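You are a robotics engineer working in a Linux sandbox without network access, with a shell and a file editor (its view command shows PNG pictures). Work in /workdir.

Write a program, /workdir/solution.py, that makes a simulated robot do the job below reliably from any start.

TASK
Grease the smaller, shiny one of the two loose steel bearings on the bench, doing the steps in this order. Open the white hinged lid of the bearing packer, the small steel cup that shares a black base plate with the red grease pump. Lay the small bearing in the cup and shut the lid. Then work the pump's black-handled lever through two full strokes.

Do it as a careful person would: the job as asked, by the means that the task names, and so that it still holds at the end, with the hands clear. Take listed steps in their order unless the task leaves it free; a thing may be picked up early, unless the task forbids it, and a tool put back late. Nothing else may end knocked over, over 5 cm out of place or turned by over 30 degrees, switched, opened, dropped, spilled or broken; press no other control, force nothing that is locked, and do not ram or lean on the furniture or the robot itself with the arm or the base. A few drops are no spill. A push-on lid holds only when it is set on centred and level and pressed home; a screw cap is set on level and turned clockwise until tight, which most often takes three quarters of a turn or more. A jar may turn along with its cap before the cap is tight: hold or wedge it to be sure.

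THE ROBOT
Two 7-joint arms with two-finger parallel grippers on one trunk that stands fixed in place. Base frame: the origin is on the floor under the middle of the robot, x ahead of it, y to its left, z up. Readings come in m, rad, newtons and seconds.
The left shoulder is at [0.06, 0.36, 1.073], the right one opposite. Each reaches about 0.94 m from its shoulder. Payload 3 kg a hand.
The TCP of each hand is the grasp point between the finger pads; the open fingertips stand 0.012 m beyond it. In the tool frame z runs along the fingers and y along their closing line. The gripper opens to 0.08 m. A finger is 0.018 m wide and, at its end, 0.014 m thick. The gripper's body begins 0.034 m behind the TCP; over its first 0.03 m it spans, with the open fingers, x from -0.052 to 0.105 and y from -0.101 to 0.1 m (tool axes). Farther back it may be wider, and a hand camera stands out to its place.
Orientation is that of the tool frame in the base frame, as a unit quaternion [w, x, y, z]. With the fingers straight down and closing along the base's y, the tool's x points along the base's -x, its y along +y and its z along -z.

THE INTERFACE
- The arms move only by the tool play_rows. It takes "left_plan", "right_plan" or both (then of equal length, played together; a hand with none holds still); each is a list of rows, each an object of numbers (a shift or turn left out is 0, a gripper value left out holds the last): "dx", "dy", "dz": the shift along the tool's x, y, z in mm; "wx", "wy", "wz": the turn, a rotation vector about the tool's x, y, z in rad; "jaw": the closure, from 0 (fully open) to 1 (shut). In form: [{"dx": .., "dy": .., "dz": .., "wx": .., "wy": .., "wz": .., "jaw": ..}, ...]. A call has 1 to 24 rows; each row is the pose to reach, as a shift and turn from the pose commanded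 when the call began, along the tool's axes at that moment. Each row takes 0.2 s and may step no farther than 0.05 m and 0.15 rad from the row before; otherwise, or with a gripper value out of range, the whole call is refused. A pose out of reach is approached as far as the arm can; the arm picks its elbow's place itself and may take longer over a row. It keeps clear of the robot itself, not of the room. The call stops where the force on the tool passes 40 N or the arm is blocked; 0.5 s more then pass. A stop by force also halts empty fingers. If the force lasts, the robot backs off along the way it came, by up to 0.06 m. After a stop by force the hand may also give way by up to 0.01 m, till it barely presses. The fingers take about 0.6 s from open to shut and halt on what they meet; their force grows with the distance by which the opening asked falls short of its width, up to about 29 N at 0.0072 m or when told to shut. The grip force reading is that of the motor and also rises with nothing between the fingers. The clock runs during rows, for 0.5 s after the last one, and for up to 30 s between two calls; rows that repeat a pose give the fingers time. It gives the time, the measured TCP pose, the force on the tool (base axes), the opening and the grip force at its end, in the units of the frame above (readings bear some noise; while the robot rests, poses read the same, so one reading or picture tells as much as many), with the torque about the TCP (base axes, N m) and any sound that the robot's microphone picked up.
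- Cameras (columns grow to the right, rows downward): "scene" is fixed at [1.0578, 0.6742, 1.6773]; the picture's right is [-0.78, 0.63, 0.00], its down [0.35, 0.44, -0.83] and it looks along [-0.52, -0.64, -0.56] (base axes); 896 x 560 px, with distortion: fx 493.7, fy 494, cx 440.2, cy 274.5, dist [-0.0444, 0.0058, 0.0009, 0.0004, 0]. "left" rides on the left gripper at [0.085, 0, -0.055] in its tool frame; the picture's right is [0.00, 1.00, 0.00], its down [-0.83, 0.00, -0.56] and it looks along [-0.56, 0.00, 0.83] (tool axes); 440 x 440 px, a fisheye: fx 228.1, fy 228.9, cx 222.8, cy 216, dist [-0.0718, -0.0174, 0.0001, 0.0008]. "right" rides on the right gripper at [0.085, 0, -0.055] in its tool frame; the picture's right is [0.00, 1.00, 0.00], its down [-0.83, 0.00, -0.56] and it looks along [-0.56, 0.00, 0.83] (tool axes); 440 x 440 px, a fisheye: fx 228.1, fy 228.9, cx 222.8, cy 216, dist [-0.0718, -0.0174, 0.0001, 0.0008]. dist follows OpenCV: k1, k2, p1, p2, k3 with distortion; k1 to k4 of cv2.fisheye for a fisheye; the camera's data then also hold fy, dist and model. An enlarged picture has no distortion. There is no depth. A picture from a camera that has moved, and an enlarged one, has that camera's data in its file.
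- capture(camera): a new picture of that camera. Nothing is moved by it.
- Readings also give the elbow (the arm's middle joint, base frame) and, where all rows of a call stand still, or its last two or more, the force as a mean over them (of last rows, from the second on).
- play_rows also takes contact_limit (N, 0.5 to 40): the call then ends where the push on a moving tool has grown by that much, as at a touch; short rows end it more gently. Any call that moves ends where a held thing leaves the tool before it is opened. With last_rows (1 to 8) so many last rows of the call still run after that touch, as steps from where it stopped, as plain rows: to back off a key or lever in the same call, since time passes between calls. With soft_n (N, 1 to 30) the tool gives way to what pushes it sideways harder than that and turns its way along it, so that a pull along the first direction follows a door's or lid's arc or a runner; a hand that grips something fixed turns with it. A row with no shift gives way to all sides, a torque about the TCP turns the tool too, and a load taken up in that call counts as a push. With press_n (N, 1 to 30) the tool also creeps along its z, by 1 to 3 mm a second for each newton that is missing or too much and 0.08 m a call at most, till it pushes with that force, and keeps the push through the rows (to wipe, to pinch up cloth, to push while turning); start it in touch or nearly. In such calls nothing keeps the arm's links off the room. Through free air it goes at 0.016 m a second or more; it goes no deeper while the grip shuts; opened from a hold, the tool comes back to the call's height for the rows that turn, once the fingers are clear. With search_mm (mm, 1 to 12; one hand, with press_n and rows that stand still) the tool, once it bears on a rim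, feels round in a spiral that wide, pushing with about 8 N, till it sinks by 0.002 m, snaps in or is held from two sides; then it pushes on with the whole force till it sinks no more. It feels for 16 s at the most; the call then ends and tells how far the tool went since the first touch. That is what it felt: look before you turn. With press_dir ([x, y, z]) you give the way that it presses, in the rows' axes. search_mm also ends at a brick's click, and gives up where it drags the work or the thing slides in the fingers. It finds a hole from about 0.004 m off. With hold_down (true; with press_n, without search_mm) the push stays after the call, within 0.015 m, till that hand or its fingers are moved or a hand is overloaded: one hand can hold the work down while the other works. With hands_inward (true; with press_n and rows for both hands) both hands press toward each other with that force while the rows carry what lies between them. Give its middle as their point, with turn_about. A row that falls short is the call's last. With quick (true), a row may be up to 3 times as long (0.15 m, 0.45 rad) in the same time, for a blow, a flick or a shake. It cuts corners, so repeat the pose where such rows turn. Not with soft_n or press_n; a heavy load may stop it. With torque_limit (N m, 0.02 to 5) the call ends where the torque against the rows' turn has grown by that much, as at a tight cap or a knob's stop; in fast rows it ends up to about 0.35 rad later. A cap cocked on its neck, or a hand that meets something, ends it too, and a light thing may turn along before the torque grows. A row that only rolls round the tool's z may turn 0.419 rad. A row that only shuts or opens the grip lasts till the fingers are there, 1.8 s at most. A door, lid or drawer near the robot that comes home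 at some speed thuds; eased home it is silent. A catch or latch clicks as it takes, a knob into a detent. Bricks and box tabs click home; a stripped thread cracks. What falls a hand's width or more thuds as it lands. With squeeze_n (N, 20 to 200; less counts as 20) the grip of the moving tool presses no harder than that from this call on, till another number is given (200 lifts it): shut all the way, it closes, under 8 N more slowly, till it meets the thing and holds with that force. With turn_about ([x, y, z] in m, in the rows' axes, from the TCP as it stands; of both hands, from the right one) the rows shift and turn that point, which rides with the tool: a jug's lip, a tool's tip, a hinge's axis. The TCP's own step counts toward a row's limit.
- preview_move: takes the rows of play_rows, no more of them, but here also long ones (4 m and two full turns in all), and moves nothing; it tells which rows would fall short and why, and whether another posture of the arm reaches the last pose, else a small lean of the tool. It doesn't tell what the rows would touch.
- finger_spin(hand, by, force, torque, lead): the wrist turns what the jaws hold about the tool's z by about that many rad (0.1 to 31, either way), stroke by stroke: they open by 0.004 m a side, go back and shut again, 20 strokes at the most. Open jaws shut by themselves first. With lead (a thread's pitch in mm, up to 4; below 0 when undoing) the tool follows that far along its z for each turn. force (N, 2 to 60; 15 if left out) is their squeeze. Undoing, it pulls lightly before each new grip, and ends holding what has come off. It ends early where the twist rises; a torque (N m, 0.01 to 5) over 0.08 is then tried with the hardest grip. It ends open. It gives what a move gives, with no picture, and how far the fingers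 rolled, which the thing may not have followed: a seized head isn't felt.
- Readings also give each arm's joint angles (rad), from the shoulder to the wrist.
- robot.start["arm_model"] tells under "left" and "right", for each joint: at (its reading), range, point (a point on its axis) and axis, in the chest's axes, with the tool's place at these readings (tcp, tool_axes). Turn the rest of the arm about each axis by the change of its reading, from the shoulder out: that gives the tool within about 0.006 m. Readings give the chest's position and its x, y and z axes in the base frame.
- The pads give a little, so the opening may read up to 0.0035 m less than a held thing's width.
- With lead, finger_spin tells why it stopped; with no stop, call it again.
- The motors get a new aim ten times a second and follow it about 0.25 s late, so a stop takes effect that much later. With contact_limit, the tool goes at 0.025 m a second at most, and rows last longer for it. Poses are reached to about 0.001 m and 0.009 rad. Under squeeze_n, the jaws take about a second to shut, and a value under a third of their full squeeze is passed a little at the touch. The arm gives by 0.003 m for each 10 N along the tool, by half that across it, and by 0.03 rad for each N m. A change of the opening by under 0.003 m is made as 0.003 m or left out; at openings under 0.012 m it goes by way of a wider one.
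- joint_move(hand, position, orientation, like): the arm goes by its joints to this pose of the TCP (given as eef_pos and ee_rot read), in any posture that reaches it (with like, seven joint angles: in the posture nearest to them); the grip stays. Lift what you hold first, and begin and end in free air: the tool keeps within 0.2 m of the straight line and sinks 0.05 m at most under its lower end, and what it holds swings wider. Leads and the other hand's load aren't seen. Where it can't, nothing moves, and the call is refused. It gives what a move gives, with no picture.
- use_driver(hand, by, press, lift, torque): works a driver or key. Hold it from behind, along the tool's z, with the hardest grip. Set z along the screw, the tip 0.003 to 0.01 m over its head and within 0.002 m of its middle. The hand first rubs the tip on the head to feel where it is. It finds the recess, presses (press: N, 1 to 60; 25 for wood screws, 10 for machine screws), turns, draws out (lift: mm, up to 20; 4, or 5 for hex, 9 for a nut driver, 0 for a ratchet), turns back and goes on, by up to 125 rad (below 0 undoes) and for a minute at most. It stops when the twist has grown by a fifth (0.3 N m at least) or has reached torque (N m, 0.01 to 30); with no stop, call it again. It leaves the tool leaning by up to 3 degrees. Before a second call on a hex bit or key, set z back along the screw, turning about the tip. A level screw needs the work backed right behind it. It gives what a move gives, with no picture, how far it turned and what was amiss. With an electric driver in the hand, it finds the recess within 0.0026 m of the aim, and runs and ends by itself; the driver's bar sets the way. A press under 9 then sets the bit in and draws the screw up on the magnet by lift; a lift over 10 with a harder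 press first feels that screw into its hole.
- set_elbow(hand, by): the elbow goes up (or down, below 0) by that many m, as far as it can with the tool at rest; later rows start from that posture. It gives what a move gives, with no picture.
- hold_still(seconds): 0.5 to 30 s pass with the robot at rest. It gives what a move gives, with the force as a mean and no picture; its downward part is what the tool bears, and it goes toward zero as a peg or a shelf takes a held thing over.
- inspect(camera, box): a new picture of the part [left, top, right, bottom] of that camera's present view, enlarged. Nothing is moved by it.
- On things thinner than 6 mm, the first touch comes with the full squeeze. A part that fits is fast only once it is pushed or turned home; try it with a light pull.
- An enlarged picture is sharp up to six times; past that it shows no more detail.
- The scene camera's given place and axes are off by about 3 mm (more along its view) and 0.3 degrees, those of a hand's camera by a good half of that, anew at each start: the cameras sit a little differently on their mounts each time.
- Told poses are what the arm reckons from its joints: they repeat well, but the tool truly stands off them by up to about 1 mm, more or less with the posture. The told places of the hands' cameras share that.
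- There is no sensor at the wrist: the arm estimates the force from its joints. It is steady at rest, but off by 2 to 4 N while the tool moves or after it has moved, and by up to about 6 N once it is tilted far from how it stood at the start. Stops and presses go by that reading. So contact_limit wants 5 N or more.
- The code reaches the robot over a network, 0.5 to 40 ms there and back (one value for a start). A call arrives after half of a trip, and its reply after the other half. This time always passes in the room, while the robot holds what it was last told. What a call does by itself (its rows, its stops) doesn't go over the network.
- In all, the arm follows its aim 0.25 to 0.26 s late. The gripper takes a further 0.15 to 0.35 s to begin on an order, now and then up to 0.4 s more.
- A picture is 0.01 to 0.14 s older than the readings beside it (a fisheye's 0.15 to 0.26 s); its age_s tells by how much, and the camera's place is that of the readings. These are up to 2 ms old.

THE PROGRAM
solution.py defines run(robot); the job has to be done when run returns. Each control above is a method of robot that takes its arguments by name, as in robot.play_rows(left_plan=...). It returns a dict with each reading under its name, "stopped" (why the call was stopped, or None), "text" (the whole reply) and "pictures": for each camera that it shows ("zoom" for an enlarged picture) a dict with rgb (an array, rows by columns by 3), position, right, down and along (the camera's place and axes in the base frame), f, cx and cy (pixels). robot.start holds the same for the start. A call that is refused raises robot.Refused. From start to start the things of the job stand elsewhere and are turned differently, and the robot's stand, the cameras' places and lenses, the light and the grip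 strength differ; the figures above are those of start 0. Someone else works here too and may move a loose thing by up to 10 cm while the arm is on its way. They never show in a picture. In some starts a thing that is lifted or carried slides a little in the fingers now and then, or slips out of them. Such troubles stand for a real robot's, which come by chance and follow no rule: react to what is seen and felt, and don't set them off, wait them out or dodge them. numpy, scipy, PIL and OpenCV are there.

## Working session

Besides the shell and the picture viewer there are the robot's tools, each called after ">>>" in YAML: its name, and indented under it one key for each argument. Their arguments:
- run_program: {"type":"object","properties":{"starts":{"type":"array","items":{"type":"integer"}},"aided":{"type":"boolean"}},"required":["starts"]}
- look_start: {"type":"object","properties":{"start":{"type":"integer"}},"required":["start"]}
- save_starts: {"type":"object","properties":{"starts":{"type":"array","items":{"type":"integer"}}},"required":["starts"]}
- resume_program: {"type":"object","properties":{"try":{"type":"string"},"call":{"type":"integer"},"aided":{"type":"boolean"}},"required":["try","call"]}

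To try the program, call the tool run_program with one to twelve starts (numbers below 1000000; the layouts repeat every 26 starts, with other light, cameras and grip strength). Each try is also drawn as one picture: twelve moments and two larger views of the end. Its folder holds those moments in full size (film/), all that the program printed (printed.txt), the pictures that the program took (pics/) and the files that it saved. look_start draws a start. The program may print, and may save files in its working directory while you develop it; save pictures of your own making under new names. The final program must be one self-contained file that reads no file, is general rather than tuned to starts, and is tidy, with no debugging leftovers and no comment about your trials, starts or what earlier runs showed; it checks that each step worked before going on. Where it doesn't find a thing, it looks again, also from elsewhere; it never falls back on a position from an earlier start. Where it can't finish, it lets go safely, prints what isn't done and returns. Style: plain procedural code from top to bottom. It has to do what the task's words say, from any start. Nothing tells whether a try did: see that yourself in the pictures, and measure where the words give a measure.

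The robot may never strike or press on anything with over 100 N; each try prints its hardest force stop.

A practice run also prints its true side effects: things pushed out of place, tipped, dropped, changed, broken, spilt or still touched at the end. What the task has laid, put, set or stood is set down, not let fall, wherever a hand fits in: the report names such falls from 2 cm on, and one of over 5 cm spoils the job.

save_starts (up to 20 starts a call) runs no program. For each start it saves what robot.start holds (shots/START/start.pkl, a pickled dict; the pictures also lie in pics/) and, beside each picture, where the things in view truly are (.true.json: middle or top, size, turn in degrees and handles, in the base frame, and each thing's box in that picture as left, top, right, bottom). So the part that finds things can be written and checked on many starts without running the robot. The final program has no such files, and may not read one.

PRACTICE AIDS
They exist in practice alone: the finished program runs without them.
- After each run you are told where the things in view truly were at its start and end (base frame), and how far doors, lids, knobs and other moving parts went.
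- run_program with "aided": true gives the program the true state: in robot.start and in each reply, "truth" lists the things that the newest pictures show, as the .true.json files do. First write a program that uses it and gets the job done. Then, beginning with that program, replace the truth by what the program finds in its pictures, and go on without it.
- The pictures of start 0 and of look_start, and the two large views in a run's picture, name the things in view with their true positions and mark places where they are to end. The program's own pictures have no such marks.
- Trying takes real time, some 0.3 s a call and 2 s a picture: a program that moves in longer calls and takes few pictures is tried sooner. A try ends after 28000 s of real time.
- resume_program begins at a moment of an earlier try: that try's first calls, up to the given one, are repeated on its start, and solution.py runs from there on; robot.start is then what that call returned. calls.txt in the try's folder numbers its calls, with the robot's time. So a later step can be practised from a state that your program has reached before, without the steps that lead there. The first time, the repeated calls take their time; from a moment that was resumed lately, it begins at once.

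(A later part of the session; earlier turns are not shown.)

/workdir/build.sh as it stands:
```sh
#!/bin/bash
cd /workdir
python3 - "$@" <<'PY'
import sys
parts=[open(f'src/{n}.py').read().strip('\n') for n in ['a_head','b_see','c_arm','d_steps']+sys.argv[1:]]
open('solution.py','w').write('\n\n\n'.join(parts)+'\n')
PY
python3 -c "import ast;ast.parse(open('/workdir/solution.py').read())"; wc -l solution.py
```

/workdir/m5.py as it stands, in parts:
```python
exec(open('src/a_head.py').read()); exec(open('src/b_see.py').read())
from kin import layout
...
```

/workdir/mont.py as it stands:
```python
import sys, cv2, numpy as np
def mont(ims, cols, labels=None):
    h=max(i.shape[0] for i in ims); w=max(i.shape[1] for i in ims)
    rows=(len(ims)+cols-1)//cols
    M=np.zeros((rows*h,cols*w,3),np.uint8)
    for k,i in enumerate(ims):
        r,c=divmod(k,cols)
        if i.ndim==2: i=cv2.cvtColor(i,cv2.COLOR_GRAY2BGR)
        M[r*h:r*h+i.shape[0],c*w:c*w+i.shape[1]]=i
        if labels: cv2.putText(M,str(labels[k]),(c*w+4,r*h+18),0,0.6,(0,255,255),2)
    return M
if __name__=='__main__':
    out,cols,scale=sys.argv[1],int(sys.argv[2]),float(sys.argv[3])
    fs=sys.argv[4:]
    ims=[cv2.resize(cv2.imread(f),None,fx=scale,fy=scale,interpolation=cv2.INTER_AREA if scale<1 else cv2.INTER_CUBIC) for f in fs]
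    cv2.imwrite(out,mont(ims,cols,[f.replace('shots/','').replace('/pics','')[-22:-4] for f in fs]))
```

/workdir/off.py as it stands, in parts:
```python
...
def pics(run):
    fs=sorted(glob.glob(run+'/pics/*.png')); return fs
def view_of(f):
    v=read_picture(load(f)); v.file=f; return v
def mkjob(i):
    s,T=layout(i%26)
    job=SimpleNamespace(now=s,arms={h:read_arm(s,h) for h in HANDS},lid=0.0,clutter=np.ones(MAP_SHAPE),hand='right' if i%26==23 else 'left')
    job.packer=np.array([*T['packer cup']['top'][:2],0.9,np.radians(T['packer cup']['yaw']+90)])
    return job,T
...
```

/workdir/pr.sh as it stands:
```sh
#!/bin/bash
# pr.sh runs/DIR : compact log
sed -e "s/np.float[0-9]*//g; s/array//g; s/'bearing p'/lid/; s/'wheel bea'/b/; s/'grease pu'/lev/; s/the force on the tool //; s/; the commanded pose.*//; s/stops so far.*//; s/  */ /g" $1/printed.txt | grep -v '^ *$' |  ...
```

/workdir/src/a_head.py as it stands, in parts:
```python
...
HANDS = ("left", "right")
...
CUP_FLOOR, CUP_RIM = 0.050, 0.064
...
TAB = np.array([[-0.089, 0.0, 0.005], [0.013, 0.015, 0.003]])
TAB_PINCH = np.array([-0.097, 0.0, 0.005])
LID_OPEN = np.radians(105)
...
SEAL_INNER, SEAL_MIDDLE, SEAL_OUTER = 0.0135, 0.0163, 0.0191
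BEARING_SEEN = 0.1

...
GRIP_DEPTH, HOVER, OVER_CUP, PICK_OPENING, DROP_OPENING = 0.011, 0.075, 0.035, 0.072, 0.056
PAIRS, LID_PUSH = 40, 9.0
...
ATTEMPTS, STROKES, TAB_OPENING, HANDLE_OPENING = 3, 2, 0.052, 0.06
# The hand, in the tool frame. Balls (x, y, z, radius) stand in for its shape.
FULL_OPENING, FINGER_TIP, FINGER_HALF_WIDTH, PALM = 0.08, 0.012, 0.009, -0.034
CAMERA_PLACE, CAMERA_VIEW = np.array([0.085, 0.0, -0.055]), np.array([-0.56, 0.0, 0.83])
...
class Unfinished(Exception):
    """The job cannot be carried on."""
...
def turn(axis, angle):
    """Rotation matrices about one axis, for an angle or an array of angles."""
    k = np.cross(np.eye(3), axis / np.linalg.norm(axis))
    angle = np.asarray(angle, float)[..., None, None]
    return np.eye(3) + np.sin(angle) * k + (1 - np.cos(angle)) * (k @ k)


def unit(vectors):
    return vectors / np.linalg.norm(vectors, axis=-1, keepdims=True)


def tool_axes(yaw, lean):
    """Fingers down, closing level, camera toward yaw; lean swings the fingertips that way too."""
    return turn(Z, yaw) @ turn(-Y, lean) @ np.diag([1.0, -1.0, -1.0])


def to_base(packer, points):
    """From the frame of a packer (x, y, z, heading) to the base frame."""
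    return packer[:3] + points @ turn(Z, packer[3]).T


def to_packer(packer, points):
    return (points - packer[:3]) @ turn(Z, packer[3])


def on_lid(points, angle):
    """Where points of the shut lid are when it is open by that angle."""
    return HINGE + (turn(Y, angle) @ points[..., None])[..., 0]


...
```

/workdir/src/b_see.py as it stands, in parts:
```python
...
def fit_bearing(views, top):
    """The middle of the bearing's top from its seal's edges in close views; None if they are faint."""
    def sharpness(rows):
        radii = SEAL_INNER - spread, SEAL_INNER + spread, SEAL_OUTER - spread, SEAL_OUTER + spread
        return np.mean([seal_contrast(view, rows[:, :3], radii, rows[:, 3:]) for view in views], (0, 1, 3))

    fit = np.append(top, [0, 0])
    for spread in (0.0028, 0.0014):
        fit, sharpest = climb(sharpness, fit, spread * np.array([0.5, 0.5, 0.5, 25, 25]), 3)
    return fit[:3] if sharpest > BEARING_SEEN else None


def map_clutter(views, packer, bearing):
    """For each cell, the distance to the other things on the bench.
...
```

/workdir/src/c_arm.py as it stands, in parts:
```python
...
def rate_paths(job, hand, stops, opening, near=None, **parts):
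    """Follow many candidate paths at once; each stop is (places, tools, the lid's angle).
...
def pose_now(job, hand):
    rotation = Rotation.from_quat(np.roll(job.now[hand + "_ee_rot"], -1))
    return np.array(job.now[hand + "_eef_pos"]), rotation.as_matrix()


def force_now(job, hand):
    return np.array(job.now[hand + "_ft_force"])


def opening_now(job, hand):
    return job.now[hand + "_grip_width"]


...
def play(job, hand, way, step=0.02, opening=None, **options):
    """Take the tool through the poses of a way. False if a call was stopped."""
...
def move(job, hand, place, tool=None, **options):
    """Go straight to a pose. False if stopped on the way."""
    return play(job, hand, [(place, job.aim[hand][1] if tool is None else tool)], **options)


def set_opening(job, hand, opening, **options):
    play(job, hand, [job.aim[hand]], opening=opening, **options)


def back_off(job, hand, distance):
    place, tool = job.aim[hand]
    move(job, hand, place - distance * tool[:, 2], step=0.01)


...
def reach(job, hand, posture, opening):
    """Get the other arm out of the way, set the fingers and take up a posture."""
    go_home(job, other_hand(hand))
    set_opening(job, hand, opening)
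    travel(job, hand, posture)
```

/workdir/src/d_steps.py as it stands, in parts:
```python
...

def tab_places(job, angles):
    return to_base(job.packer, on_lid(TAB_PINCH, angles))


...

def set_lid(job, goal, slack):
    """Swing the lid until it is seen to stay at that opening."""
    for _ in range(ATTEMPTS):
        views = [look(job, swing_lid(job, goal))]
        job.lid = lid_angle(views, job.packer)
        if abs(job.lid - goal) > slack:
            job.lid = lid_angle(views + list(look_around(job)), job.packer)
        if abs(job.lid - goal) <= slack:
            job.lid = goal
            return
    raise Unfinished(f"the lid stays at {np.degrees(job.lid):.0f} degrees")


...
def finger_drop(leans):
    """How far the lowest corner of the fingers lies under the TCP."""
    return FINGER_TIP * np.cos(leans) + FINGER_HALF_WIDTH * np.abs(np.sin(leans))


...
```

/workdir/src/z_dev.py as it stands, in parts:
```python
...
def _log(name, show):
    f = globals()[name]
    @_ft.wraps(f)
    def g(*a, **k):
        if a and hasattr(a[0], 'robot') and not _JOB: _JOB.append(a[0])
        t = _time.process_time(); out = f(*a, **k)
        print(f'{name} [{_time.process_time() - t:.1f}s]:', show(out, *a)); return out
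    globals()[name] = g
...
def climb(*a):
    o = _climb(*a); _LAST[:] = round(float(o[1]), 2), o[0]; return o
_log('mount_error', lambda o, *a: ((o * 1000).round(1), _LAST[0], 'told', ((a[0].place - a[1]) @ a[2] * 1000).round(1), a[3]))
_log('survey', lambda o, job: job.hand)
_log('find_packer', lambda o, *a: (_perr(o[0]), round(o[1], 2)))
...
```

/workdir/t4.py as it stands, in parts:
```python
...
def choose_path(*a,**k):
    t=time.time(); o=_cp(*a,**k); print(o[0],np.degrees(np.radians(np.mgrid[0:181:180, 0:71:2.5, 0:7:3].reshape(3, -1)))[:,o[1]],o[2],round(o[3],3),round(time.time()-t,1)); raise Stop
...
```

>>> run_program:
  starts: [23,49,75,47,38,30,27,36,37,42]
  aided: true

```text
start 23: the program ran to its end; ended at 203 s after 142 calls; force stops 0; side effects: none; picture: runs/016_start23/film.png
truly, at the start (base frame, m): bearing packer lid middle [0.684, -0.514, 0.974], turned to -0.0 degrees (shut 0.0, open 105.0); wheel bearing middle [0.771, -0.377, 0.907], turned -171.0 degrees; packer cup top [0.686, -0.516, 0.95], turned -135.0 degrees; grease pump lever middle [0.526, -0.54, 1.172], turned to -0.0 degrees (shut 0.0, open 30.0)
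truly, at the end (base frame, m): bearing packer lid middle [0.684, -0.514, 0.974], turned to -0.0 degrees (shut 0.0, open 105.0); packer cup top [0.686, -0.516, 0.95], turned -135.0 degrees; grease pump lever middle [0.526, -0.54, 1.172], turned to -0.0 degrees (shut 0.0, open 30.0)
truly, parts that move: bearing packer lid turns from 0 (shut) to 105 (open) degrees: -0 at the start, -0 to 105 on the way, -0 at the end; grease pump lever turns from 0 (shut) to 30 (open) degrees: -0 at the start, -0 to 30 on the way, -0 at the end; bearing heater switch turns from 0 (shut) to 50 (open) degrees: -0 at the start, -0 to -0 on the way, -0 at the end; plug drawer slides from 0 (shut) to 312 (open) mm: 0 at the start, 0 to 0 on the way, 0 at the end; spray bottle trigger turns from 0 (shut) to 20 (open) degrees: -0 at the start, -0 to -0 on the way, -0 at the end; tire pump handle slides from 0 (shut) to 150 (open) mm: -0 at the start, -0 to -0 on the way, -0 at the end; exhaust fan switch turns from 0 (shut) to 50 (open) degrees: -0 at the start, -0 to -0 on the way, -0 at the end

start 49: the program ran to its end; ended at 191 s after 129 calls; force stops 0; side effects: none; picture: runs/016_start49/film.png
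truly, at the start (base frame, m): bearing packer lid middle [0.684, -0.514, 0.974], turned to -0.0 degrees (shut 0.0, open 105.0); wheel bearing middle [0.771, -0.377, 0.907], turned -171.0 degrees; packer cup top [0.686, -0.516, 0.95], turned -135.0 degrees; grease pump lever middle [0.525, -0.54, 1.172], turned to -0.0 degrees (shut 0.0, open 30.0)
truly, at the end (base frame, m): bearing packer lid middle [0.684, -0.514, 0.974], turned to -0.0 degrees (shut 0.0, open 105.0); wheel bearing middle [0.686, -0.518, 0.957], turned 144.0 degrees; packer cup top [0.686, -0.516, 0.95], turned -135.0 degrees; grease pump lever middle [0.525, -0.54, 1.172], turned to -0.0 degrees (shut 0.0, open 30.0)
truly, parts that move: bearing packer lid turns from 0 (shut) to 105 (open) degrees: -0 at the start, -0 to 105 on the way, -0 at the end; grease pump lever turns from 0 (shut) to 30 (open) degrees: -0 at the start, -0 to 30 on the way, -0 at the end; bearing heater switch turns from 0 (shut) to 50 (open) degrees: -0 at the start, -0 to -0 on the way, -0 at the end; plug drawer slides from 0 (shut) to 312 (open) mm: 0 at the start, 0 to 0 on the way, 0 at the end; spray bottle trigger turns from 0 (shut) to 20 (open) degrees: -0 at the start, -0 to -0 on the way, -0 at the end; tire pump handle slides from 0 (shut) to 150 (open) mm: -0 at the start, -0 to -0 on the way, -0 at the end; exhaust fan switch turns from 0 (shut) to 50 (open) degrees: -0 at the start, -0 to -0 on the way, -0 at the end

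start 75: the program ran to its end; ended at 175 s after 125 calls; force stops 1, the hardest at 40 N; side effects: none; picture: runs/016_start75/film.png
truly, at the start (base frame, m): bearing packer lid middle [0.684, -0.514, 0.974], turned to -0.0 degrees (shut 0.0, open 105.0); wheel bearing middle [0.771, -0.377, 0.907], turned -171.0 degrees; packer cup top [0.686, -0.516, 0.95], turned -135.0 degrees; grease pump lever middle [0.526, -0.54, 1.172], turned to -0.0 degrees (shut 0.0, open 30.0)
truly, at the end (base frame, m): bearing packer lid middle [0.684, -0.514, 0.974], turned to -0.0 degrees (shut 0.0, open 105.0); wheel bearing middle [0.686, -0.518, 0.957], turned 158.0 degrees; packer cup top [0.686, -0.516, 0.95], turned -135.0 degrees; grease pump lever middle [0.526, -0.54, 1.172], turned to -0.0 degrees (shut 0.0, open 30.0)
truly, parts that move: bearing packer lid turns from 0 (shut) to 105 (open) degrees: -0 at the start, -0 to 105 on the way, -0 at the end; grease pump lever turns from 0 (shut) to 30 (open) degrees: -0 at the start, -0 to 30 on the way, -0 at the end; bearing heater switch turns from 0 (shut) to 50 (open) degrees: -0 at the start, -0 to -0 on the way, -0 at the end; plug drawer slides from 0 (shut) to 312 (open) mm: 0 at the start, 0 to 0 on the way, 0 at the end; spray bottle trigger turns from 0 (shut) to 20 (open) degrees: -0 at the start, -0 to -0 on the way, -0 at the end; tire pump handle slides from 0 (shut) to 150 (open) mm: -0 at the start, -0 to -0 on the way, -0 at the end; exhaust fan switch turns from 0 (shut) to 50 (open) degrees: -0 at the start, -0 to -0 on the way, -0 at the end

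start 47: the program ran to its end; ended at 168 s after 108 calls; force stops 0; side effects: none; picture: runs/016_start47/film.png
truly, at the start (base frame, m): bearing packer lid middle [0.847, 0.02, 0.974], turned to -0.0 degrees (shut 0.0, open 105.0); wheel bearing middle [0.741, -0.039, 0.907], turned 12.0 degrees; packer cup top [0.85, 0.02, 0.95], turned -90.0 degrees; grease pump lever middle [0.753, -0.11, 1.172], turned to -0.0 degrees (shut 0.0, open 30.0)
truly, at the end (base frame, m): bearing packer lid middle [0.847, 0.02, 0.974], turned to -0.0 degrees (shut 0.0, open 105.0); packer cup top [0.85, 0.02, 0.95], turned -90.0 degrees; grease pump lever middle [0.753, -0.11, 1.172], turned to -0.0 degrees (shut 0.0, open 30.0)
truly, parts that move: bearing packer lid turns from 0 (shut) to 105 (open) degrees: -0 at the start, -0 to 105 on the way, -0 at the end; grease pump lever turns from 0 (shut) to 30 (open) degrees: -0 at the start, -0 to 30 on the way, -0 at the end; bearing heater switch turns from 0 (shut) to 50 (open) degrees: -0 at the start, -0 to -0 on the way, -0 at the end; plug drawer slides from 0 (shut) to 312 (open) mm: 0 at the start, 0 to 0 on the way, 0 at the end; spray bottle trigger turns from 0 (shut) to 20 (open) degrees: -0 at the start, -0 to -0 on the way, -0 at the end; tire pump handle slides from 0 (shut) to 150 (open) mm: -0 at the start, -0 to -0 on the way, -0 at the end; filter drawer slides from 0 (shut) to 312 (open) mm: 0 at the start, 0 to 0 on the way, 0 at the end; exhaust fan switch turns from 0 (shut) to 50 (open) degrees: -0 at the start, -0 to -0 on the way, -0 at the end

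start 38: the program ran to its end; ended at 180 s after 120 calls; force stops 0; side effects: none; picture: runs/016_start38/film.png
truly, at the start (base frame, m): bearing packer lid middle [0.847, 0.02, 0.974], turned to -0.0 degrees (shut 0.0, open 105.0); wheel bearing middle [0.693, 0.211, 0.907], turned -155.0 degrees; packer cup top [0.85, 0.02, 0.95], turned -90.0 degrees; grease pump lever middle [0.753, -0.11, 1.172], turned to -0.0 degrees (shut 0.0, open 30.0)
truly, at the end (base frame, m): bearing packer lid middle [0.847, 0.02, 0.974], turned to -0.0 degrees (shut 0.0, open 105.0); packer cup top [0.85, 0.02, 0.95], turned -90.0 degrees; grease pump lever middle [0.753, -0.11, 1.172], turned to -0.0 degrees (shut 0.0, open 30.0)
truly, parts that move: bearing packer lid turns from 0 (shut) to 105 (open) degrees: -0 at the start, -0 to 105 on the way, -0 at the end; grease pump lever turns from 0 (shut) to 30 (open) degrees: -0 at the start, -0 to 30 on the way, -0 at the end; bearing heater switch turns from 0 (shut) to 50 (open) degrees: -0 at the start, -0 to -0 on the way, -0 at the end; plug drawer slides from 0 (shut) to 312 (open) mm: 0 at the start, 0 to 0 on the way, 0 at the end; spray bottle trigger turns from 0 (shut) to 20 (open) degrees: -0 at the start, -0 to -0 on the way, -0 at the end; tire pump handle slides from 0 (shut) to 150 (open) mm: -0 at the start, -0 to -0 on the way, -0 at the end; exhaust fan switch turns from 0 (shut) to 50 (open) degrees: -0 at the start, -0 to -0 on the way, -0 at the end

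start 30: the program ran to its end; ended at 173 s after 108 calls; force stops 0; side effects: none; picture: runs/016_start30/film.png
truly, at the start (base frame, m): bearing packer lid middle [0.747, 0.07, 0.974], turned to -0.0 degrees (shut 0.0, open 105.0); wheel bearing middle [0.851, 0.325, 0.907], turned 85.0 degrees; packer cup top [0.75, 0.07, 0.95], turned -90.0 degrees; grease pump lever middle [0.653, -0.06, 1.172], turned to -0.0 degrees (shut 0.0, open 30.0)
truly, at the end (base frame, m): bearing packer lid middle [0.747, 0.07, 0.974], turned to -0.0 degrees (shut 0.0, open 105.0); packer cup top [0.75, 0.07, 0.95], turned -90.0 degrees; grease pump lever middle [0.653, -0.06, 1.172], turned to -0.0 degrees (shut 0.0, open 30.0)
truly, parts that move: bearing packer lid turns from 0 (shut) to 105 (open) degrees: -0 at the start, -0 to 105 on the way, -0 at the end; grease pump lever turns from 0 (shut) to 30 (open) degrees: -0 at the start, -0 to 30 on the way, -0 at the end; bearing heater switch turns from 0 (shut) to 50 (open) degrees: -0 at the start, -0 to -0 on the way, -0 at the end; plug drawer slides from 0 (shut) to 312 (open) mm: 0 at the start, 0 to 0 on the way, 0 at the end; spray bottle trigger turns from 0 (shut) to 20 (open) degrees: -0 at the start, -0 to -0 on the way, -0 at the end; tire pump handle slides from 0 (shut) to 150 (open) mm: -0 at the start, -0 to -0 on the way, -0 at the end; exhaust fan switch turns from 0 (shut) to 50 (open) degrees: -0 at the start, -0 to -0 on the way, -0 at the end

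start 27: the program ran to its end; ended at 467 s after 335 calls; force stops 0; side effects: none; picture: runs/016_start27/film.png
truly, at the start (base frame, m): bearing packer lid middle [0.747, 0.02, 0.974], turned to -0.0 degrees (shut 0.0, open 105.0); wheel bearing middle [0.768, 0.117, 0.907], turned -18.0 degrees; packer cup top [0.75, 0.02, 0.95], turned -90.0 degrees; grease pump lever middle [0.653, -0.11, 1.172], turned to -0.0 degrees (shut 0.0, open 30.0)
truly, at the end (base frame, m): bearing packer lid middle [0.747, 0.02, 0.974], turned to -0.0 degrees (shut 0.0, open 105.0); packer cup top [0.75, 0.02, 0.95], turned -90.0 degrees; grease pump lever middle [0.653, -0.11, 1.172], turned to -0.0 degrees (shut 0.0, open 30.0)
truly, parts that move: bearing packer lid turns from 0 (shut) to 105 (open) degrees: -0 at the start, -0 to 105 on the way, -0 at the end; grease pump lever turns from 0 (shut) to 30 (open) degrees: -0 at the start, -0 to 30 on the way, -0 at the end; bearing heater switch turns from 0 (shut) to 50 (open) degrees: -0 at the start, -0 to -0 on the way, -0 at the end; plug drawer slides from 0 (shut) to 312 (open) mm: 0 at the start, 0 to 0 on the way, 0 at the end; spray bottle trigger turns from 0 (shut) to 20 (open) degrees: -0 at the start, -0 to -0 on the way, -0 at the end; tire pump handle slides from 0 (shut) to 150 (open) mm: -0 at the start, -0 to -0 on the way, -0 at the end; exhaust fan switch turns from 0 (shut) to 50 (open) degrees: -0 at the start, -0 to -0 on the way, -0 at the end

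start 36: the program ran to its end; ended at 150 s after 98 calls; force stops 0; side effects: none; picture: runs/016_start36/film.png
truly, at the start (base frame, m): bearing packer lid middle [0.847, 0.07, 0.974], turned to -0.0 degrees (shut 0.0, open 105.0); wheel bearing middle [0.892, 0.198, 0.907], turned 125.0 degrees; packer cup top [0.85, 0.07, 0.95], turned -90.0 degrees; grease pump lever middle [0.753, -0.06, 1.172], turned to -0.0 degrees (shut 0.0, open 30.0)
truly, at the end (base frame, m): bearing packer lid middle [0.847, 0.07, 0.974], turned to -0.0 degrees (shut 0.0, open 105.0); packer cup top [0.85, 0.07, 0.95], turned -90.0 degrees; grease pump lever middle [0.753, -0.06, 1.172], turned to -0.0 degrees (shut 0.0, open 30.0)
truly, parts that move: bearing packer lid turns from 0 (shut) to 105 (open) degrees: -0 at the start, -0 to 105 on the way, -0 at the end; grease pump lever turns from 0 (shut) to 30 (open) degrees: -0 at the start, -0 to 30 on the way, -0 at the end; bearing heater switch turns from 0 (shut) to 50 (open) degrees: -0 at the start, -0 to -0 on the way, -0 at the end; plug drawer slides from 0 (shut) to 312 (open) mm: 0 at the start, 0 to 0 on the way, 0 at the end; spray bottle trigger turns from 0 (shut) to 20 (open) degrees: -0 at the start, -0 to -0 on the way, -0 at the end; tire pump handle slides from 0 (shut) to 150 (open) mm: -0 at the start, -0 to -0 on the way, -0 at the end; exhaust fan switch turns from 0 (shut) to 50 (open) degrees: -0 at the start, -0 to -0 on the way, -0 at the end

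start 37: the program ran to its end; ended at 164 s after 105 calls; force stops 0; side effects: none; picture: runs/016_start37/film.png
truly, at the start (base frame, m): bearing packer lid middle [0.797, 0.07, 0.974], turned to -0.0 degrees (shut 0.0, open 105.0); wheel bearing middle [0.843, 0.206, 0.907], turned 144.0 degrees; packer cup top [0.8, 0.07, 0.95], turned -90.0 degrees; grease pump lever middle [0.703, -0.06, 1.172], turned to -0.0 degrees (shut 0.0, open 30.0)
truly, at the end (base frame, m): bearing packer lid middle [0.797, 0.07, 0.974], turned to -0.0 degrees (shut 0.0, open 105.0); packer cup top [0.8, 0.07, 0.95], turned -90.0 degrees; grease pump lever middle [0.703, -0.06, 1.172], turned to -0.0 degrees (shut 0.0, open 30.0)
truly, parts that move: bearing packer lid turns from 0 (shut) to 105 (open) degrees: -0 at the start, -0 to 105 on the way, -0 at the end; grease pump lever turns from 0 (shut) to 30 (open) degrees: -0 at the start, -0 to 30 on the way, -0 at the end; bearing heater switch turns from 0 (shut) to 50 (open) degrees: -0 at the start, -0 to -0 on the way, -0 at the end; plug drawer slides from 0 (shut) to 312 (open) mm: 0 at the start, 0 to 0 on the way, 0 at the end; tire pump handle slides from 0 (shut) to 150 (open) mm: -0 at the start, -0 to -0 on the way, -0 at the end; exhaust fan switch turns from 0 (shut) to 50 (open) degrees: -0 at the start, -0 to -0 on the way, -0 at the end

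start 42: the program ran to its end; ended at 161 s after 107 calls; force stops 0; side effects: none; picture: runs/016_start42/film.png
truly, at the start (base frame, m): bearing packer lid middle [0.797, 0.07, 0.974], turned to -0.0 degrees (shut 0.0, open 105.0); wheel bearing middle [0.861, 0.188, 0.907], turned -137.0 degrees; packer cup top [0.8, 0.07, 0.95], turned -90.0 degrees; grease pump lever middle [0.703, -0.06, 1.172], turned to -0.0 degrees (shut 0.0, open 30.0)
truly, at the end (base frame, m): bearing packer lid middle [0.797, 0.07, 0.974], turned to -0.0 degrees (shut 0.0, open 105.0); packer cup top [0.8, 0.07, 0.95], turned -90.0 degrees; grease pump lever middle [0.703, -0.06, 1.172], turned to -0.0 degrees (shut 0.0, open 30.0)
truly, parts that move: bearing packer lid turns from 0 (shut) to 105 (open) degrees: -0 at the start, -0 to 105 on the way, -0 at the end; grease pump lever turns from 0 (shut) to 30 (open) degrees: -0 at the start, -0 to 30 on the way, -0 at the end; bearing heater switch turns from 0 (shut) to 50 (open) degrees: -0 at the start, -0 to -0 on the way, -0 at the end; plug drawer slides from 0 (shut) to 312 (open) mm: 0 at the start, 0 to 0 on the way, 0 at the end; spray bottle trigger turns from 0 (shut) to 20 (open) degrees: -0 at the start, -0 to -0 on the way, -0 at the end; tire pump handle slides from 0 (shut) to 150 (open) mm: -0 at the start, -0 to -0 on the way, -0 at the end; exhaust fan switch turns from 0 (shut) to 50 (open) degrees: -0 at the start, -0 to -0 on the way, -0 at the end
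```

```bash
cd /workdir; python3 sm.py 016; for i in 23 47 37; do ./pr.sh runs/016_start$i | grep mount_e; done
```

```text
016_start23 pk0.2,-1.5,-0.7,-0.2,0.27 m=r71,r44,r65,r16,r67,r42,r65,r14,r67,r43,r65,r99,r15,r34 lid=0.0,79.5,82.5,96.0,103.5,0.0 carry(r m12 l30 y0>315) pickT bearT stroT stroT Fmax 24#137 Fj 3 dj 0.07#6 b=0.685,-0.521,0.957,0 #18 t=27.2 play r n=24 stopped in row 19 right hand: the held thing left the tool; the com OK
016_start27 pk0.5,0.8,-1.,0.1,0.23 m=l41,l63,l82,l13,l82,l86,l87,l89,l90,l91,l92,l94,l13,r76 lid=0.0,103.5,0.0 carry(l m14 l-22 y105>150) pickT fitNone0.1 finNone0.0 bearF carry(l m15 l-22 y105>150) pickT fitNone0.09 finNone0.0 bearF carry(l m15 l-22 y105>150) pickT fitNone0.1 finNone0.0 bearF carry(l m14 l-22 y105>150) pickT fitNone0.09 finNone0.0 bearF carry(l m13 l-22 y105>150) pickT fitNone0.1 finNone0.0 bearF carry(l m13 l-22 y105>150) pickT fitNone0.09 finNone0.0 bearF carry(l m13 l-22 y105>150) pickT fitNone0.09 finNone0.0 bearF carry(l m12 l-22 y105>150) pickT bearT stroT stroT Fmax 25#331 Fj 4 dj 0.07#233 b=0.75,0.025,0.957,0 OK
016_start30 pk0.8,-0.7,-0.2,0.,0.26 m=l41,l63,l57,l13,l34,l13,r86 lid=0.0,105.0,0.0 carry(l m-3 l38 y75>-15) pickT bearT stroT stroT Fmax 29#93 Fj 3 dj 0.12#12 b=0.752,0.07,0.957,0 OK
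016_start36 pk0.5,0.,-1.5,-0.1,0.25 m=l62,l63,l82,l14,l78,l14,r50 lid=0.0,105.0,0.0 carry(l m18 l-22 y135>150) pickT bearT stroT stroT Fmax 18#85 Fj 4 dj 0.07#75 b=0.853,0.071,0.957,0 #68 t=95.9 play l n=24 stopped in row 16 left hand: the held thing left the tool; the comm OK
016_start37 pk1.,-0.2,-0.3,0.,0.26 m=l38,l63,l58,l13,l55,l13,r83 lid=0.0,105.0,0.0 carry(l m13 l-22 y150>150) pickT bearT stroT stroT Fmax 18#22 Fj 2 dj 0.09#11 b=0.798,0.068,0.957,0 OK
016_start38 pk1.3,0.3,-1.,0.3,0.26 m=l76,l63,l54,l10,l87,l105,l10,r40 lid=0.0,103.5,0.0 carry(l m17 l38 y-15>-15) finNone0.0 pickF carry(l m17 l38 y-15>-15) pickT bearT stroT stroT Fmax 26#104 Fj 3 dj 0.19#16 b=0.851,0.02,0.957,0 #83 t=114.5 play l n=24 stopped in row 17 left hand: the held thing left the tool; the com OK
016_start42 pk2.,-0.2,-0.3,0.1,0.26 m=l59,l63,l82,l13,l67,l13,r81 lid=0.0,103.5,0.0 carry(l m9 l-22 y135>150) pickT bearT stroT stroT Fmax 25#93 Fj 4 dj 0.04#81 b=0.8,0.07,0.957,0 OK
016_start47 pk1.3,-0.2,-0.,-0.3,0.25 m=l69,l63,l82,l7,l30,l10,r40 lid=0.0,103.5,0.0 carry(l m17 l38 y-15>-15) pickT bearT stroT stroT Fmax 23#104 Fj 5 dj 0.10#15 b=0.852,0.02,0.957,0 OK
016_start49 pk0.7,-1.,-0.5,0.,0.26 m=r76,r44,r64,r17,r76,r40,r65,r14,r102,r16,r36 lid=0.0,78.0,81.0,99.0,0.0 carry(r m12 l30 y0>-45) pickT bearT stroT stroT Fmax 35#124 Fj 5 dj 0.46#128 b=0.686,-0.518,0.957,0 #17 t=26.2 play r n=24 stopped in row 19 right hand: the held thing left the tool; the com OK
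016_start75 pk1.7,-0.2,0.3,0.1,0.25 m=r87,r43,r64,r16,r111,r102,r16,r36 lid=0.0,105.0,0.0 carry(r m12 l30 y0>-45) finNone0.0 pickF carry(r m11 l38 y0>-30) pickT bearT stroT stroT Fmax 33#111 Fj 2 dj 0.06#6 b=0.686,-0.518,0.957,0 #121 t=163.2 play r n=4 stopped in row 4 right hand: the force on the tool passed its limi OK
mount_error [0.0s]: (([-1. , 0.4, -0.5]), 0.56, 'told', ([ 84.5, -0.3, -55.2]), 0.08)
mount_error [0.0s]: (([-3.1, -0.9, 3.8]), 0.53, 'told', ([ 85.8, 0.7, -56.2]), 0.08)
mount_error [0.0s]: (([ 0.6, -1.6, 1.5]), 0.54, 'told', ([ 85.1, 0.2, -56.2]), 0.08)
mount_error [0.0s]: (([-0.2, -0.2, 2. ]), 0.47, 'told', ([ 85.4, 0.2, -54.7]), 0.08)
mount_error [0.0s]: (([-4.9, 0.4, 2.8]), 0.54, 'told', ([ 86.4, -1.3, -55.2]), 0.0799)
mount_error [0.0s]: (([-0.2, 1.6, 1.6]), 0.42, 'told', ([ 84.9, 0.3, -54.5]), 0.0799)
```

```bash
cd /workdir; cat > lidstat.py <<'E'
import sys,re,glob,numpy as np
G=np.mgrid[0:181:180, 0:71:2.5, 0:7:3].reshape(3, -1)
rows=[]
for d in sorted(sum((glob.glob(f'runs/{a}_start*') for a in sys.argv[1:]),[])):
    t=open(d+'/printed.txt').read(); t=re.sub(r'np\.float\d+|array|[()\[\]\']','',t); t=re.sub(r' +',' ',t)
    L=[l.strip() for l in t.split('\n') if l.strip()]
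    for k,l in enumerate(L):
        m=re.search(r'n=24 p= ?(\S+) (\S+) (\S+) F=.* w=(\S+) g=(\S+)(.*)',l)
        if m and float(m[4])<0.04 and 'w=0.04' not in L[k-1] and L[k-1].startswith('#'):
            cp=[x for x in L[:k] if x.startswith('choose_path')][-1]; idx=int(cp.split(',')[1])
            j=k
            while 'n=2 ' in L[j+1]: j+=1
            e=re.search(r'p= ?(\S+) (\S+) (\S+) F',L[j]); p=np.array([float(x) for x in e.groups()])
            s=re.search(r'p= ?(\S+) (\S+) (\S+) F',L[k-1]); opening=float(s[1])<0.05
            ang=np.degrees(np.arctan2(p[2]-0.072,0.042-p[0])-np.arctan2(5,97))
            rows.append((G[2,idx],G[1,idx],d[5:],'open' if opening else 'shut',round(np.radians(ang-105 if opening else ang)*97,1),m[4],m[5],'LEFT' if 'left the' in m[6] else ''))
import itertools
for key,g in itertools.groupby(sorted(rows,key=lambda r:(r[0],r[1],r[3])),lambda r:(r[0],r[1],r[3])):
    print('roll %d lean %.1f %s:'%key,' '.join(f"{r[4]}/{float(r[6]):.0f}N"+(f"[LEFT w={r[5]}]" if r[7] else '') for r in g))
E
python3 lidstat.py 013 014 015 016;  ./pr.sh runs/016_start36 | sed -n '/#66 /,/#73 /p' | cut -c1-150
```

```text
roll 0 lean 10.0 open: -2.4/22N -1.9/22N -3.7/19N
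roll 0 lean 37.5 open: -4.4/18N -4.3/19N -2.6/18N -3.4/19N -4.1/18N -3.3/20N -4.9/19N -5.2/18N -4.3/20N -5.3/18N -5.1/19N -5.3/17N -5.1/18N -5.5/20N -4.7/17N -5.8/19N -5.1/20N -5.5/19N -6.4/17N -4.1/20N -4.1/19N -4.7/20N -4.7/18N -5.4/20N -5.4/21N
roll 0 lean 37.5 shut: 5.2/19N 4.4/18N 3.0/19N 4.3/19N 4.2/21N 5.4/20N 6.1/19N 5.3/21N 3.7/20N 6.4/18N 5.4/18N 7.2/17N 5.7/17N 6.0/20N 6.3/16N 5.6/19N 6.4/20N 7.3/18N 8.4/18N 6.8/20N 6.1/19N 6.1/20N 6.2/18N 5.9/20N 6.5/21N
roll 0 lean 40.0 shut: 4.4/18N
roll 3 lean 42.5 open: -1.5/19N
roll 3 lean 45.0 open: -3.9/20N -5.4/21N -3.5/18N
roll 3 lean 45.0 shut: 4.7/20N 8.1/22N 74.1/0N[LEFT w=0.0252]
roll 3 lean 55.0 open: -3.4/17N
roll 6 lean 15.0 open: -56.2/17N[LEFT w=0.0] -52.6/17N[LEFT w=0.0] -54.4/0N[LEFT w=0.0109] -3.8/16N
roll 6 lean 15.0 shut: 4.1/21N 10.6/20N 10.1/16N 6.1/17N
roll 6 lean 52.5 open: -2.8/14N -8.6/18N
roll 6 lean 52.5 shut: 1.3/18N 9.9/19N 66.6/0N[LEFT w=0.0089] 4.7/17N
roll 6 lean 55.0 open: -6.3/16N
 #66 t=90.3 play l n=3 p=[0.0722 0.0003 0.1646] F=[3.2, -1.0, 0.8] w=0.0524 g=0.0 
 #67 t=92.4 play l n=1 p=[0.0721 0.0002 0.1646] F=[3.6, -0.9, 0.3] w=0.03 g=17.9 
 #68 t=95.9 play l n=24 p=[-0.0244 -0.0008 0.1425] F=[3.1, -0.5, -0.3] w=0.0252 g=0.1 stopped in row 16 (left hand): the held thing left the tool
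 #69 t=97.4 play l n=1 p=[-0.0244 -0.0008 0.1425] F=[2.6, -0.4, -0.1] w=0.052 g=0.1 heard: thud
 #70 t=99.1 play l n=6 p=[-0.0669 0.0026 0.1853] F=[4.3, -0.4, -0.6] w=0.052 g=0.0 
 #72 capture left {lid: -0.0, b: ([0.853, 0.071, 0.957], 0), lev: -0.0}
lid_angle [0.1s]: 0.0
choose_path [0.1s]: ('right', 5, ([ 0.44, 0.48, 0.02, 1. , -0.09, 1.5 , 0.46]), (0.05))
 #73 t=104.6 join l dj=0.03 p=[-0.4205 0.1517 0.5028] F=[1.5, 0.9, -1.2] w=0.052 g=0.2 
```

```bash
cd /workdir; cat > t11.py <<'E'
from off import *
job,T=mkjob(1); V=[view_of(f) for f in pics('runs/016_start27')[:6]]
for i in (0,1,4,10,11,16,21):
    job,T=mkjob(i); top=np.array(T['wheel bearing']['centre'])+0.007*Z; job.lid=LID_OPEN
    run=sorted(glob.glob(f'runs/01[345]_start{i}'))[-1]
    V=[view_of(f) for f in pics(run)[:6]+[pics(run)[10]]]; job.clutter=map_clutter(V,job.packer,top)
    leans, yaws = np.radians(np.mgrid[-22.5:46:7.5, -180:180:15].reshape(2, -1))
    tools = tool_axes(yaws, leans); picks = top + (finger_drop(leans) - GRIP_DEPTH)[:, None] * Z
    drops = to_base(job.packer, (finger_drop(leans) + CUP_RIM)[:, None] * Z)
    print(i,to_packer(job.packer,top))
    for hand in HANDS:
        stops = [(picks + rise * Z, tools, job.lid) for rise in (HOVER, HOVER / 2, 0)]
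        h,m=rate_paths(job, hand, stops, PICK_OPENING); m=m.reshape(10,24)
        d=rate_paths(job, hand, [(drops, tools, job.lid)], DROP_OPENING, fingers=False)[1].reshape(10,24)
        print('  ',hand,' '.join(f'{l*7.5-22.5:.0f}:{m[l].max()*1000:.0f}@{m[l].argmax()*15-180}/{d[l].max()*1000:.0f}' for l in range(10)))
E
python3 t11.py; ./pr.sh runs/016_start27 | grep -n 'fit_bear' | head -3;  python3 - <<'E'
import glob,cv2,numpy as np
fs=sorted(glob.glob('/workdir/runs/016_start27/pics/*.png'))[11:14]
ims=[cv2.resize(cv2.imread(f)[190:340,140:310],None,fx=3,fy=3) for f in fs]
cv2.imwrite('/workdir/view/a.png',np.hstack(ims))
E
```

```text
0 [0.036 0.112 0.014]
   left -22:22@105/19 -15:33@90/12 -8:30@105/5 0:19@105/-2 8:14@60/-3 15:5@-105/2 22:3@-60/3 30:14@-60/12 38:17@-75/18 45:9@-60/16
   right -22:-192@-150/-104 -15:-213@-135/-130 -8:-238@-150/-149 0:-253@30/-169 8:-229@15/-149 15:-214@30/-127 22:-195@30/-104 30:-174@45/-3 38:-162@45/-1 45:-151@45/10
1 [0.018 0.097 0.014]
   left -22:12@105/19 -15:6@105/12 -8:10@105/5 0:7@105/-2 8:6@-105/-3 15:-4@-90/2 22:-4@-45/8 30:4@-75/12 38:5@-60/18 45:-2@-45/16
   right -22:-20@-150/10 -15:-102@-150/2 -8:-127@-150/-13 0:-149@-15/-25 8:-126@30/-12 15:-102@30/2 22:-20@30/8 30:-12@-15/13 38:-14@-15/18 45:-4@-30/16
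4 [0.101 0.255 0.014]
   left -22:-4@-105/19 -15:-5@-90/12 -8:-8@-90/5 0:-10@-90/-2 8:-12@75/-3 15:-7@75/2 22:-3@90/8 30:-3@75/12 38:-3@75/18 45:-3@75/16
   right -22:-256@-150/9 -15:-278@-135/-4 -8:-303@-135/-10 0:-311@-30/-113 8:-293@45/-10 15:-275@60/-4 22:-256@60/3 30:-243@30/12 38:-231@30/18 45:-223@45/16
10 [0.042 0.128 0.014]
   left -22:21@135/19 -15:1@150/12 -8:-120@165/-114 0:-142@60/-136 8:-121@-15/-114 15:1@-30/2 22:8@-30/3 30:10@-60/12 38:14@-60/18 45:9@-45/16
   right -22:-220@-150/-121 -15:-238@-150/-143 -8:-250@-150/-166 0:-271@0/-183 8:-255@60/-165 15:-238@15/-143 22:-215@30/-123 30:-199@30/-101 38:-189@30/-1 45:-177@30/2
11 [0.043 0.136 0.014]
   left -22:12@150/19 -15:10@150/12 -8:10@-135/5 0:-101@-15/-2 8:17@45/-3 15:22@60/2 22:13@60/6 30:6@60/12 38:3@-15/18 45:7@-30/16
   right -22:-187@-150/-4 -15:-206@-135/-102 -8:-227@-150/-127 0:-241@-105/-147 8:-220@30/-127 15:-205@45/-102 22:-182@45/-10 30:-165@45/7 38:-152@45/18 45:-141@30/16
16 [0.061 0.118 0.014]
   left -22:6@135/19 -15:0@135/12 -8:1@135/5 0:-120@15/-2 8:-8@-30/-3 15:7@45/2 22:4@-60/6 30:3@-60/12 38:7@-45/18 45:2@-30/16
   right -22:-190@-150/-4 -15:-204@-150/-102 -8:-228@-150/-129 0:-244@-60/-148 8:-223@30/-126 15:-209@30/-102 22:-187@45/-10 30:-169@45/7 38:-157@45/18 45:-147@45/16
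21 [-0.109 -0.059  0.014]
   left -22:17@150/19 -15:13@150/-107 -8:5@150/-131 0:5@-150/-151 8:0@-15/-129 15:7@-15/-107 22:17@-15/7 30:24@-15/12 38:17@-15/18 45:9@-30/16
   right -22:17@150/-11 -15:13@150/-122 -8:-3@165/-145 0:-20@90/-165 8:-2@-15/-143 15:7@-15/-123 22:17@-15/-11 30:24@-15/-3 38:17@15/18 45:9@0/16
58:fit_bearing [0.0s]: ((([0.7481, 0.0199, 1.0093]), 'err mm', ([-1.9, -2.1, -0.6])), 'moved', ([-2.4, -0.9, 0.4]), 'tilt', ([-0.02, -0.01]), 0.11)
62:fit_bearing [0.0s]: (None, 'moved', ([-1. , -0.5, -0. ]), 'tilt', ([-0.02, 0.01]), 0.1)
93:fit_bearing [0.0s]: ((([0.7481, 0.0202, 1.0088]), 'err mm', ([-1.9, -1.8, -1.2])), 'moved', ([-2.4, -0.5, -0.2]), 'tilt', ([-0.03, 0.01]), 0.11)
```

View /workdir/view/a.png

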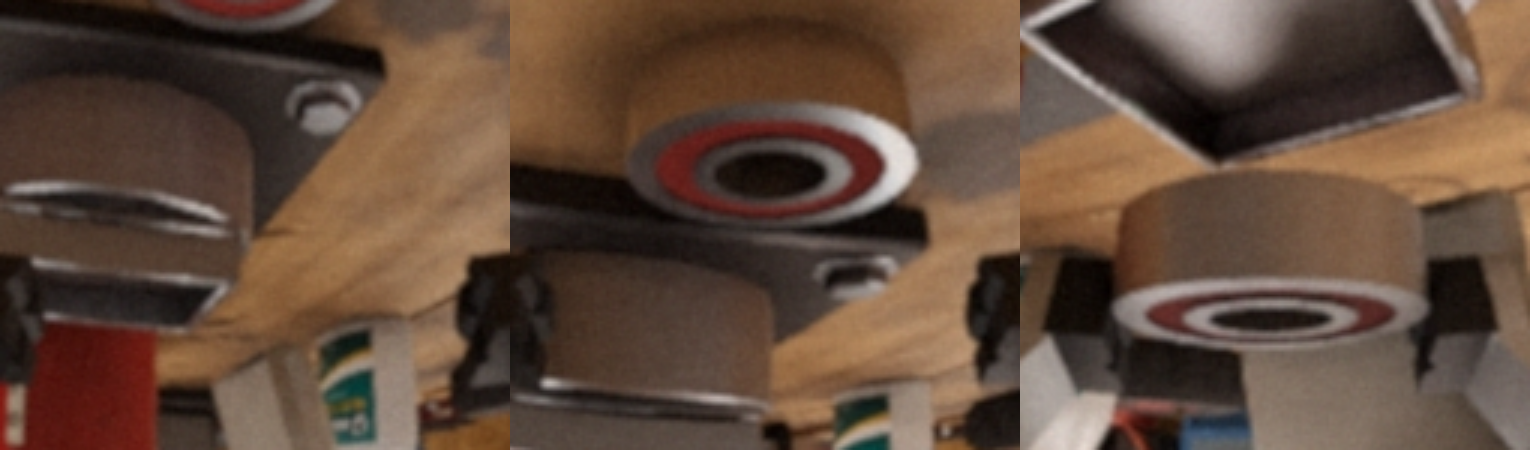

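```bash
cd /workdir; python3 - <<'E'
s=open('src/a_head.py').read()
s=s.replace("TAB_PINCH = np.array([-0.097, 0.0, 0.005])","TAB_PINCH = np.array([-0.0935, 0.0, 0.005])")
s=s.replace("BEARING_SEEN = 0.1","BEARING_SEEN, SEAL_SEEN = 0.1, 0.04")
s=s.replace("FULL_OPENING, FINGER_TIP, FINGER_HALF_WIDTH, PALM = 0.08, 0.012, 0.009, -0.034","FULL_OPENING, FINGER_TIP, FINGER_HALF_WIDTH, PAD_MIDDLE, PALM = 0.08, 0.012, 0.009, 0.0037, -0.034")
open('src/a_head.py','w').write(s)
s=open('src/b_see.py').read()
s=s.replace("""    for spread in (0.0028, 0.0014):
        fit, sharpest = climb(sharpness, fit, spread * np.array([0.5, 0.5, 0.5, 25, 25]), 3)
    return fit[:3] if sharpest > BEARING_SEEN else None""","""    for spread, step in ((0.0028, 0.004), (0.0014, 0.0007)):
        fit, sharpest = climb(sharpness, fit, step * np.array([1, 1, 1, 40, 40]), 3)
    return fit[:3] if sharpest > SEAL_SEEN else None""")
open('src/b_see.py','w').write(s)
s=open('src/d_steps.py').read()
old=s[s.index("def tab_places("):s.index("def set_lid(")]
new='''def tab_pose(job, angle, tool):
    """The pose with the middles of the pads on the tab, so that it swivels there without creeping."""
    return to_base(job.packer, on_lid(TAB_PINCH, angle)) - PAD_MIDDLE * tool[..., 2], tool


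def ease_lid(job, hand, tool, angles):
    """Take the pinched lid on in small steps until it bears against its stop."""
    for angle in angles:
        place = tab_pose(job, angle, tool)[0]
        onward = unit(place - job.aim[hand][0])
        if not move(job, hand, place, tool, step=0.001) or force_now(job, hand) @ onward < -LID_PUSH:
            break


def swing_lid(job, goal):
    """Pinch the lid's tab from its sides, take it round the hinge to its stop and let go."""
    flips, leans, rolls = np.radians(np.mgrid[0:181:180, 0:71:2.5, 0:7:3].reshape(3, -1))
    tools = tool_axes(job.packer[3], leans) @ turn(-X, rolls) @ turn(Z, flips)
    stops = [(*tab_pose(job, angle, tools), angle) for angle in np.linspace(job.lid, goal, 8)]
    before, after = ((places - 0.05 * tools[..., 2], tools, lid) for places, _, lid in (stops[0], stops[-1]))
    costs = 0.005 * np.abs(leans - 0.7) + 0.001 * flips + 0.06 * rolls
    hand, best, posture, margin = choose_path(job, [before, *stops, after], TAB_OPENING, costs, fingers=False)
    if margin < 0:
        raise Unfinished("the lid is out of reach")

    reach(job, hand, posture, TAB_OPENING)
    tool, way = tools[best], 1 if goal > 0 else -1
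    if move(job, hand, *tab_pose(job, job.lid, tool), contact_limit=10):
        set_opening(job, hand, 0.0, squeeze_n=20)
        nearly = way * max(way * job.lid, way * goal - 0.08)
        arc = [tab_pose(job, angle, tool) for angle in np.linspace(job.lid, nearly, 24)]
        if abs(opening_now(job, hand) - 2 * TAB[1, 1]) < 0.005 and play(job, hand, arc):
            ease_lid(job, hand, tool, np.arange(nearly, goal + 0.12 * way, 0.02 * way)[1:])
        job.aim[hand] = pose_now(job, hand)
        set_opening(job, hand, TAB_OPENING, squeeze_n=200)
    back_off(job, hand, 0.06)
    return hand


'''
s=s.replace(old,new)
open('src/d_steps.py','w').write(s)
s=open('src/z_dev.py').read()
s=s.replace("_log('survey'","_log('look', lambda o, job, cam: ((o.place - pose_now(job, cam)[0]) @ pose_now(job, cam)[1] * 1000).round(1) if cam in HANDS else '')\n_log('survey'")
open('src/z_dev.py','w').write(s)
s=open('lidstat.py').read()
s=s.replace("            s=re.search","            p=p+0.0037*np.array([np.sin(np.radians(G[1,idx])),0,-np.cos(np.radians(G[1,idx]))])\n            s=re.search").replace("arctan2(5,97)","arctan2(5,93.5)")
open('lidstat.py','w').write(s)
E
./build.sh z_dev; cat > t12.py <<'E'
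from off import *
import off
_c=climb; last=[0]
def cl(*a):
    o=_c(*a); last[0]=o; return o
off.climb=cl
for f in ['runs/014_start11/pics/062_left.png',pics('runs/016_start27')[13],pics('runs/014_start3')[13],pics('runs/014_start12')[14]]:
    v=view_of(f); al=unit(CAMERA_VIEW); A=np.array([Y,np.cross(al,Y),al]); tool=v.axes.T@A; p=v.place-tool@CAMERA_PLACE-0.004*Z
    t0=fit_bearing([v],p); print(f,((t0-p)*1000).round(1),last[0][1].round(2))
    for ax in (X,Y,Z):
        print('   ',[ (lambda t:None if t is None else int(np.linalg.norm(t-t0)*1000))(fit_bearing([v],t0+d*ax/1000)) for d in (-20,-16,-12,-8,-4,4,8,12,16,20)])
E
python3 t12.py
```

```text
1036 solution.py
runs/014_start11/pics/062_left.png [ 5.5 -3.9 -3. ] 0.15
    [2, 2, 2, 0, 0, 0, 0, 0, 0, 0]
    [42, 0, 0, 0, 0, 0, 0, 0, 0, None]
    [None, None, None, 0, 0, 0, 0, 22, 22, 22]
runs/016_start27/pics/059_left.png [ 5.5 -2.9 -2.6] 0.11
    [6, 6, 0, 0, 0, 0, 0, 0, 0, 7]
    [None, None, 0, 0, 0, 0, 0, 0, 6, None]
    [14, None, None, 0, 0, 0, 0, 20, 20, 20]
runs/014_start3/pics/059_left.png [ 0.  -0.5 -4.7] 0.27
    [None, None, 1, 1, 1, 1, 1, 1, None, None]
    [None, None, None, 1, 1, 1, 1, None, None, None]
    [2, 1, 1, 1, 1, 1, 1, 1, 1, 2]
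runs/014_start12/pics/061_left.png [ 0.5 -1.8 -2.8] 0.21
    [None, None, 1, 1, 1, 1, 1, None, None, None]
    [None, None, None, 1, 1, 1, 1, None, None, None]
    [1, 1, 1, 1, 1, 1, 1, 2, 2, 2]
```

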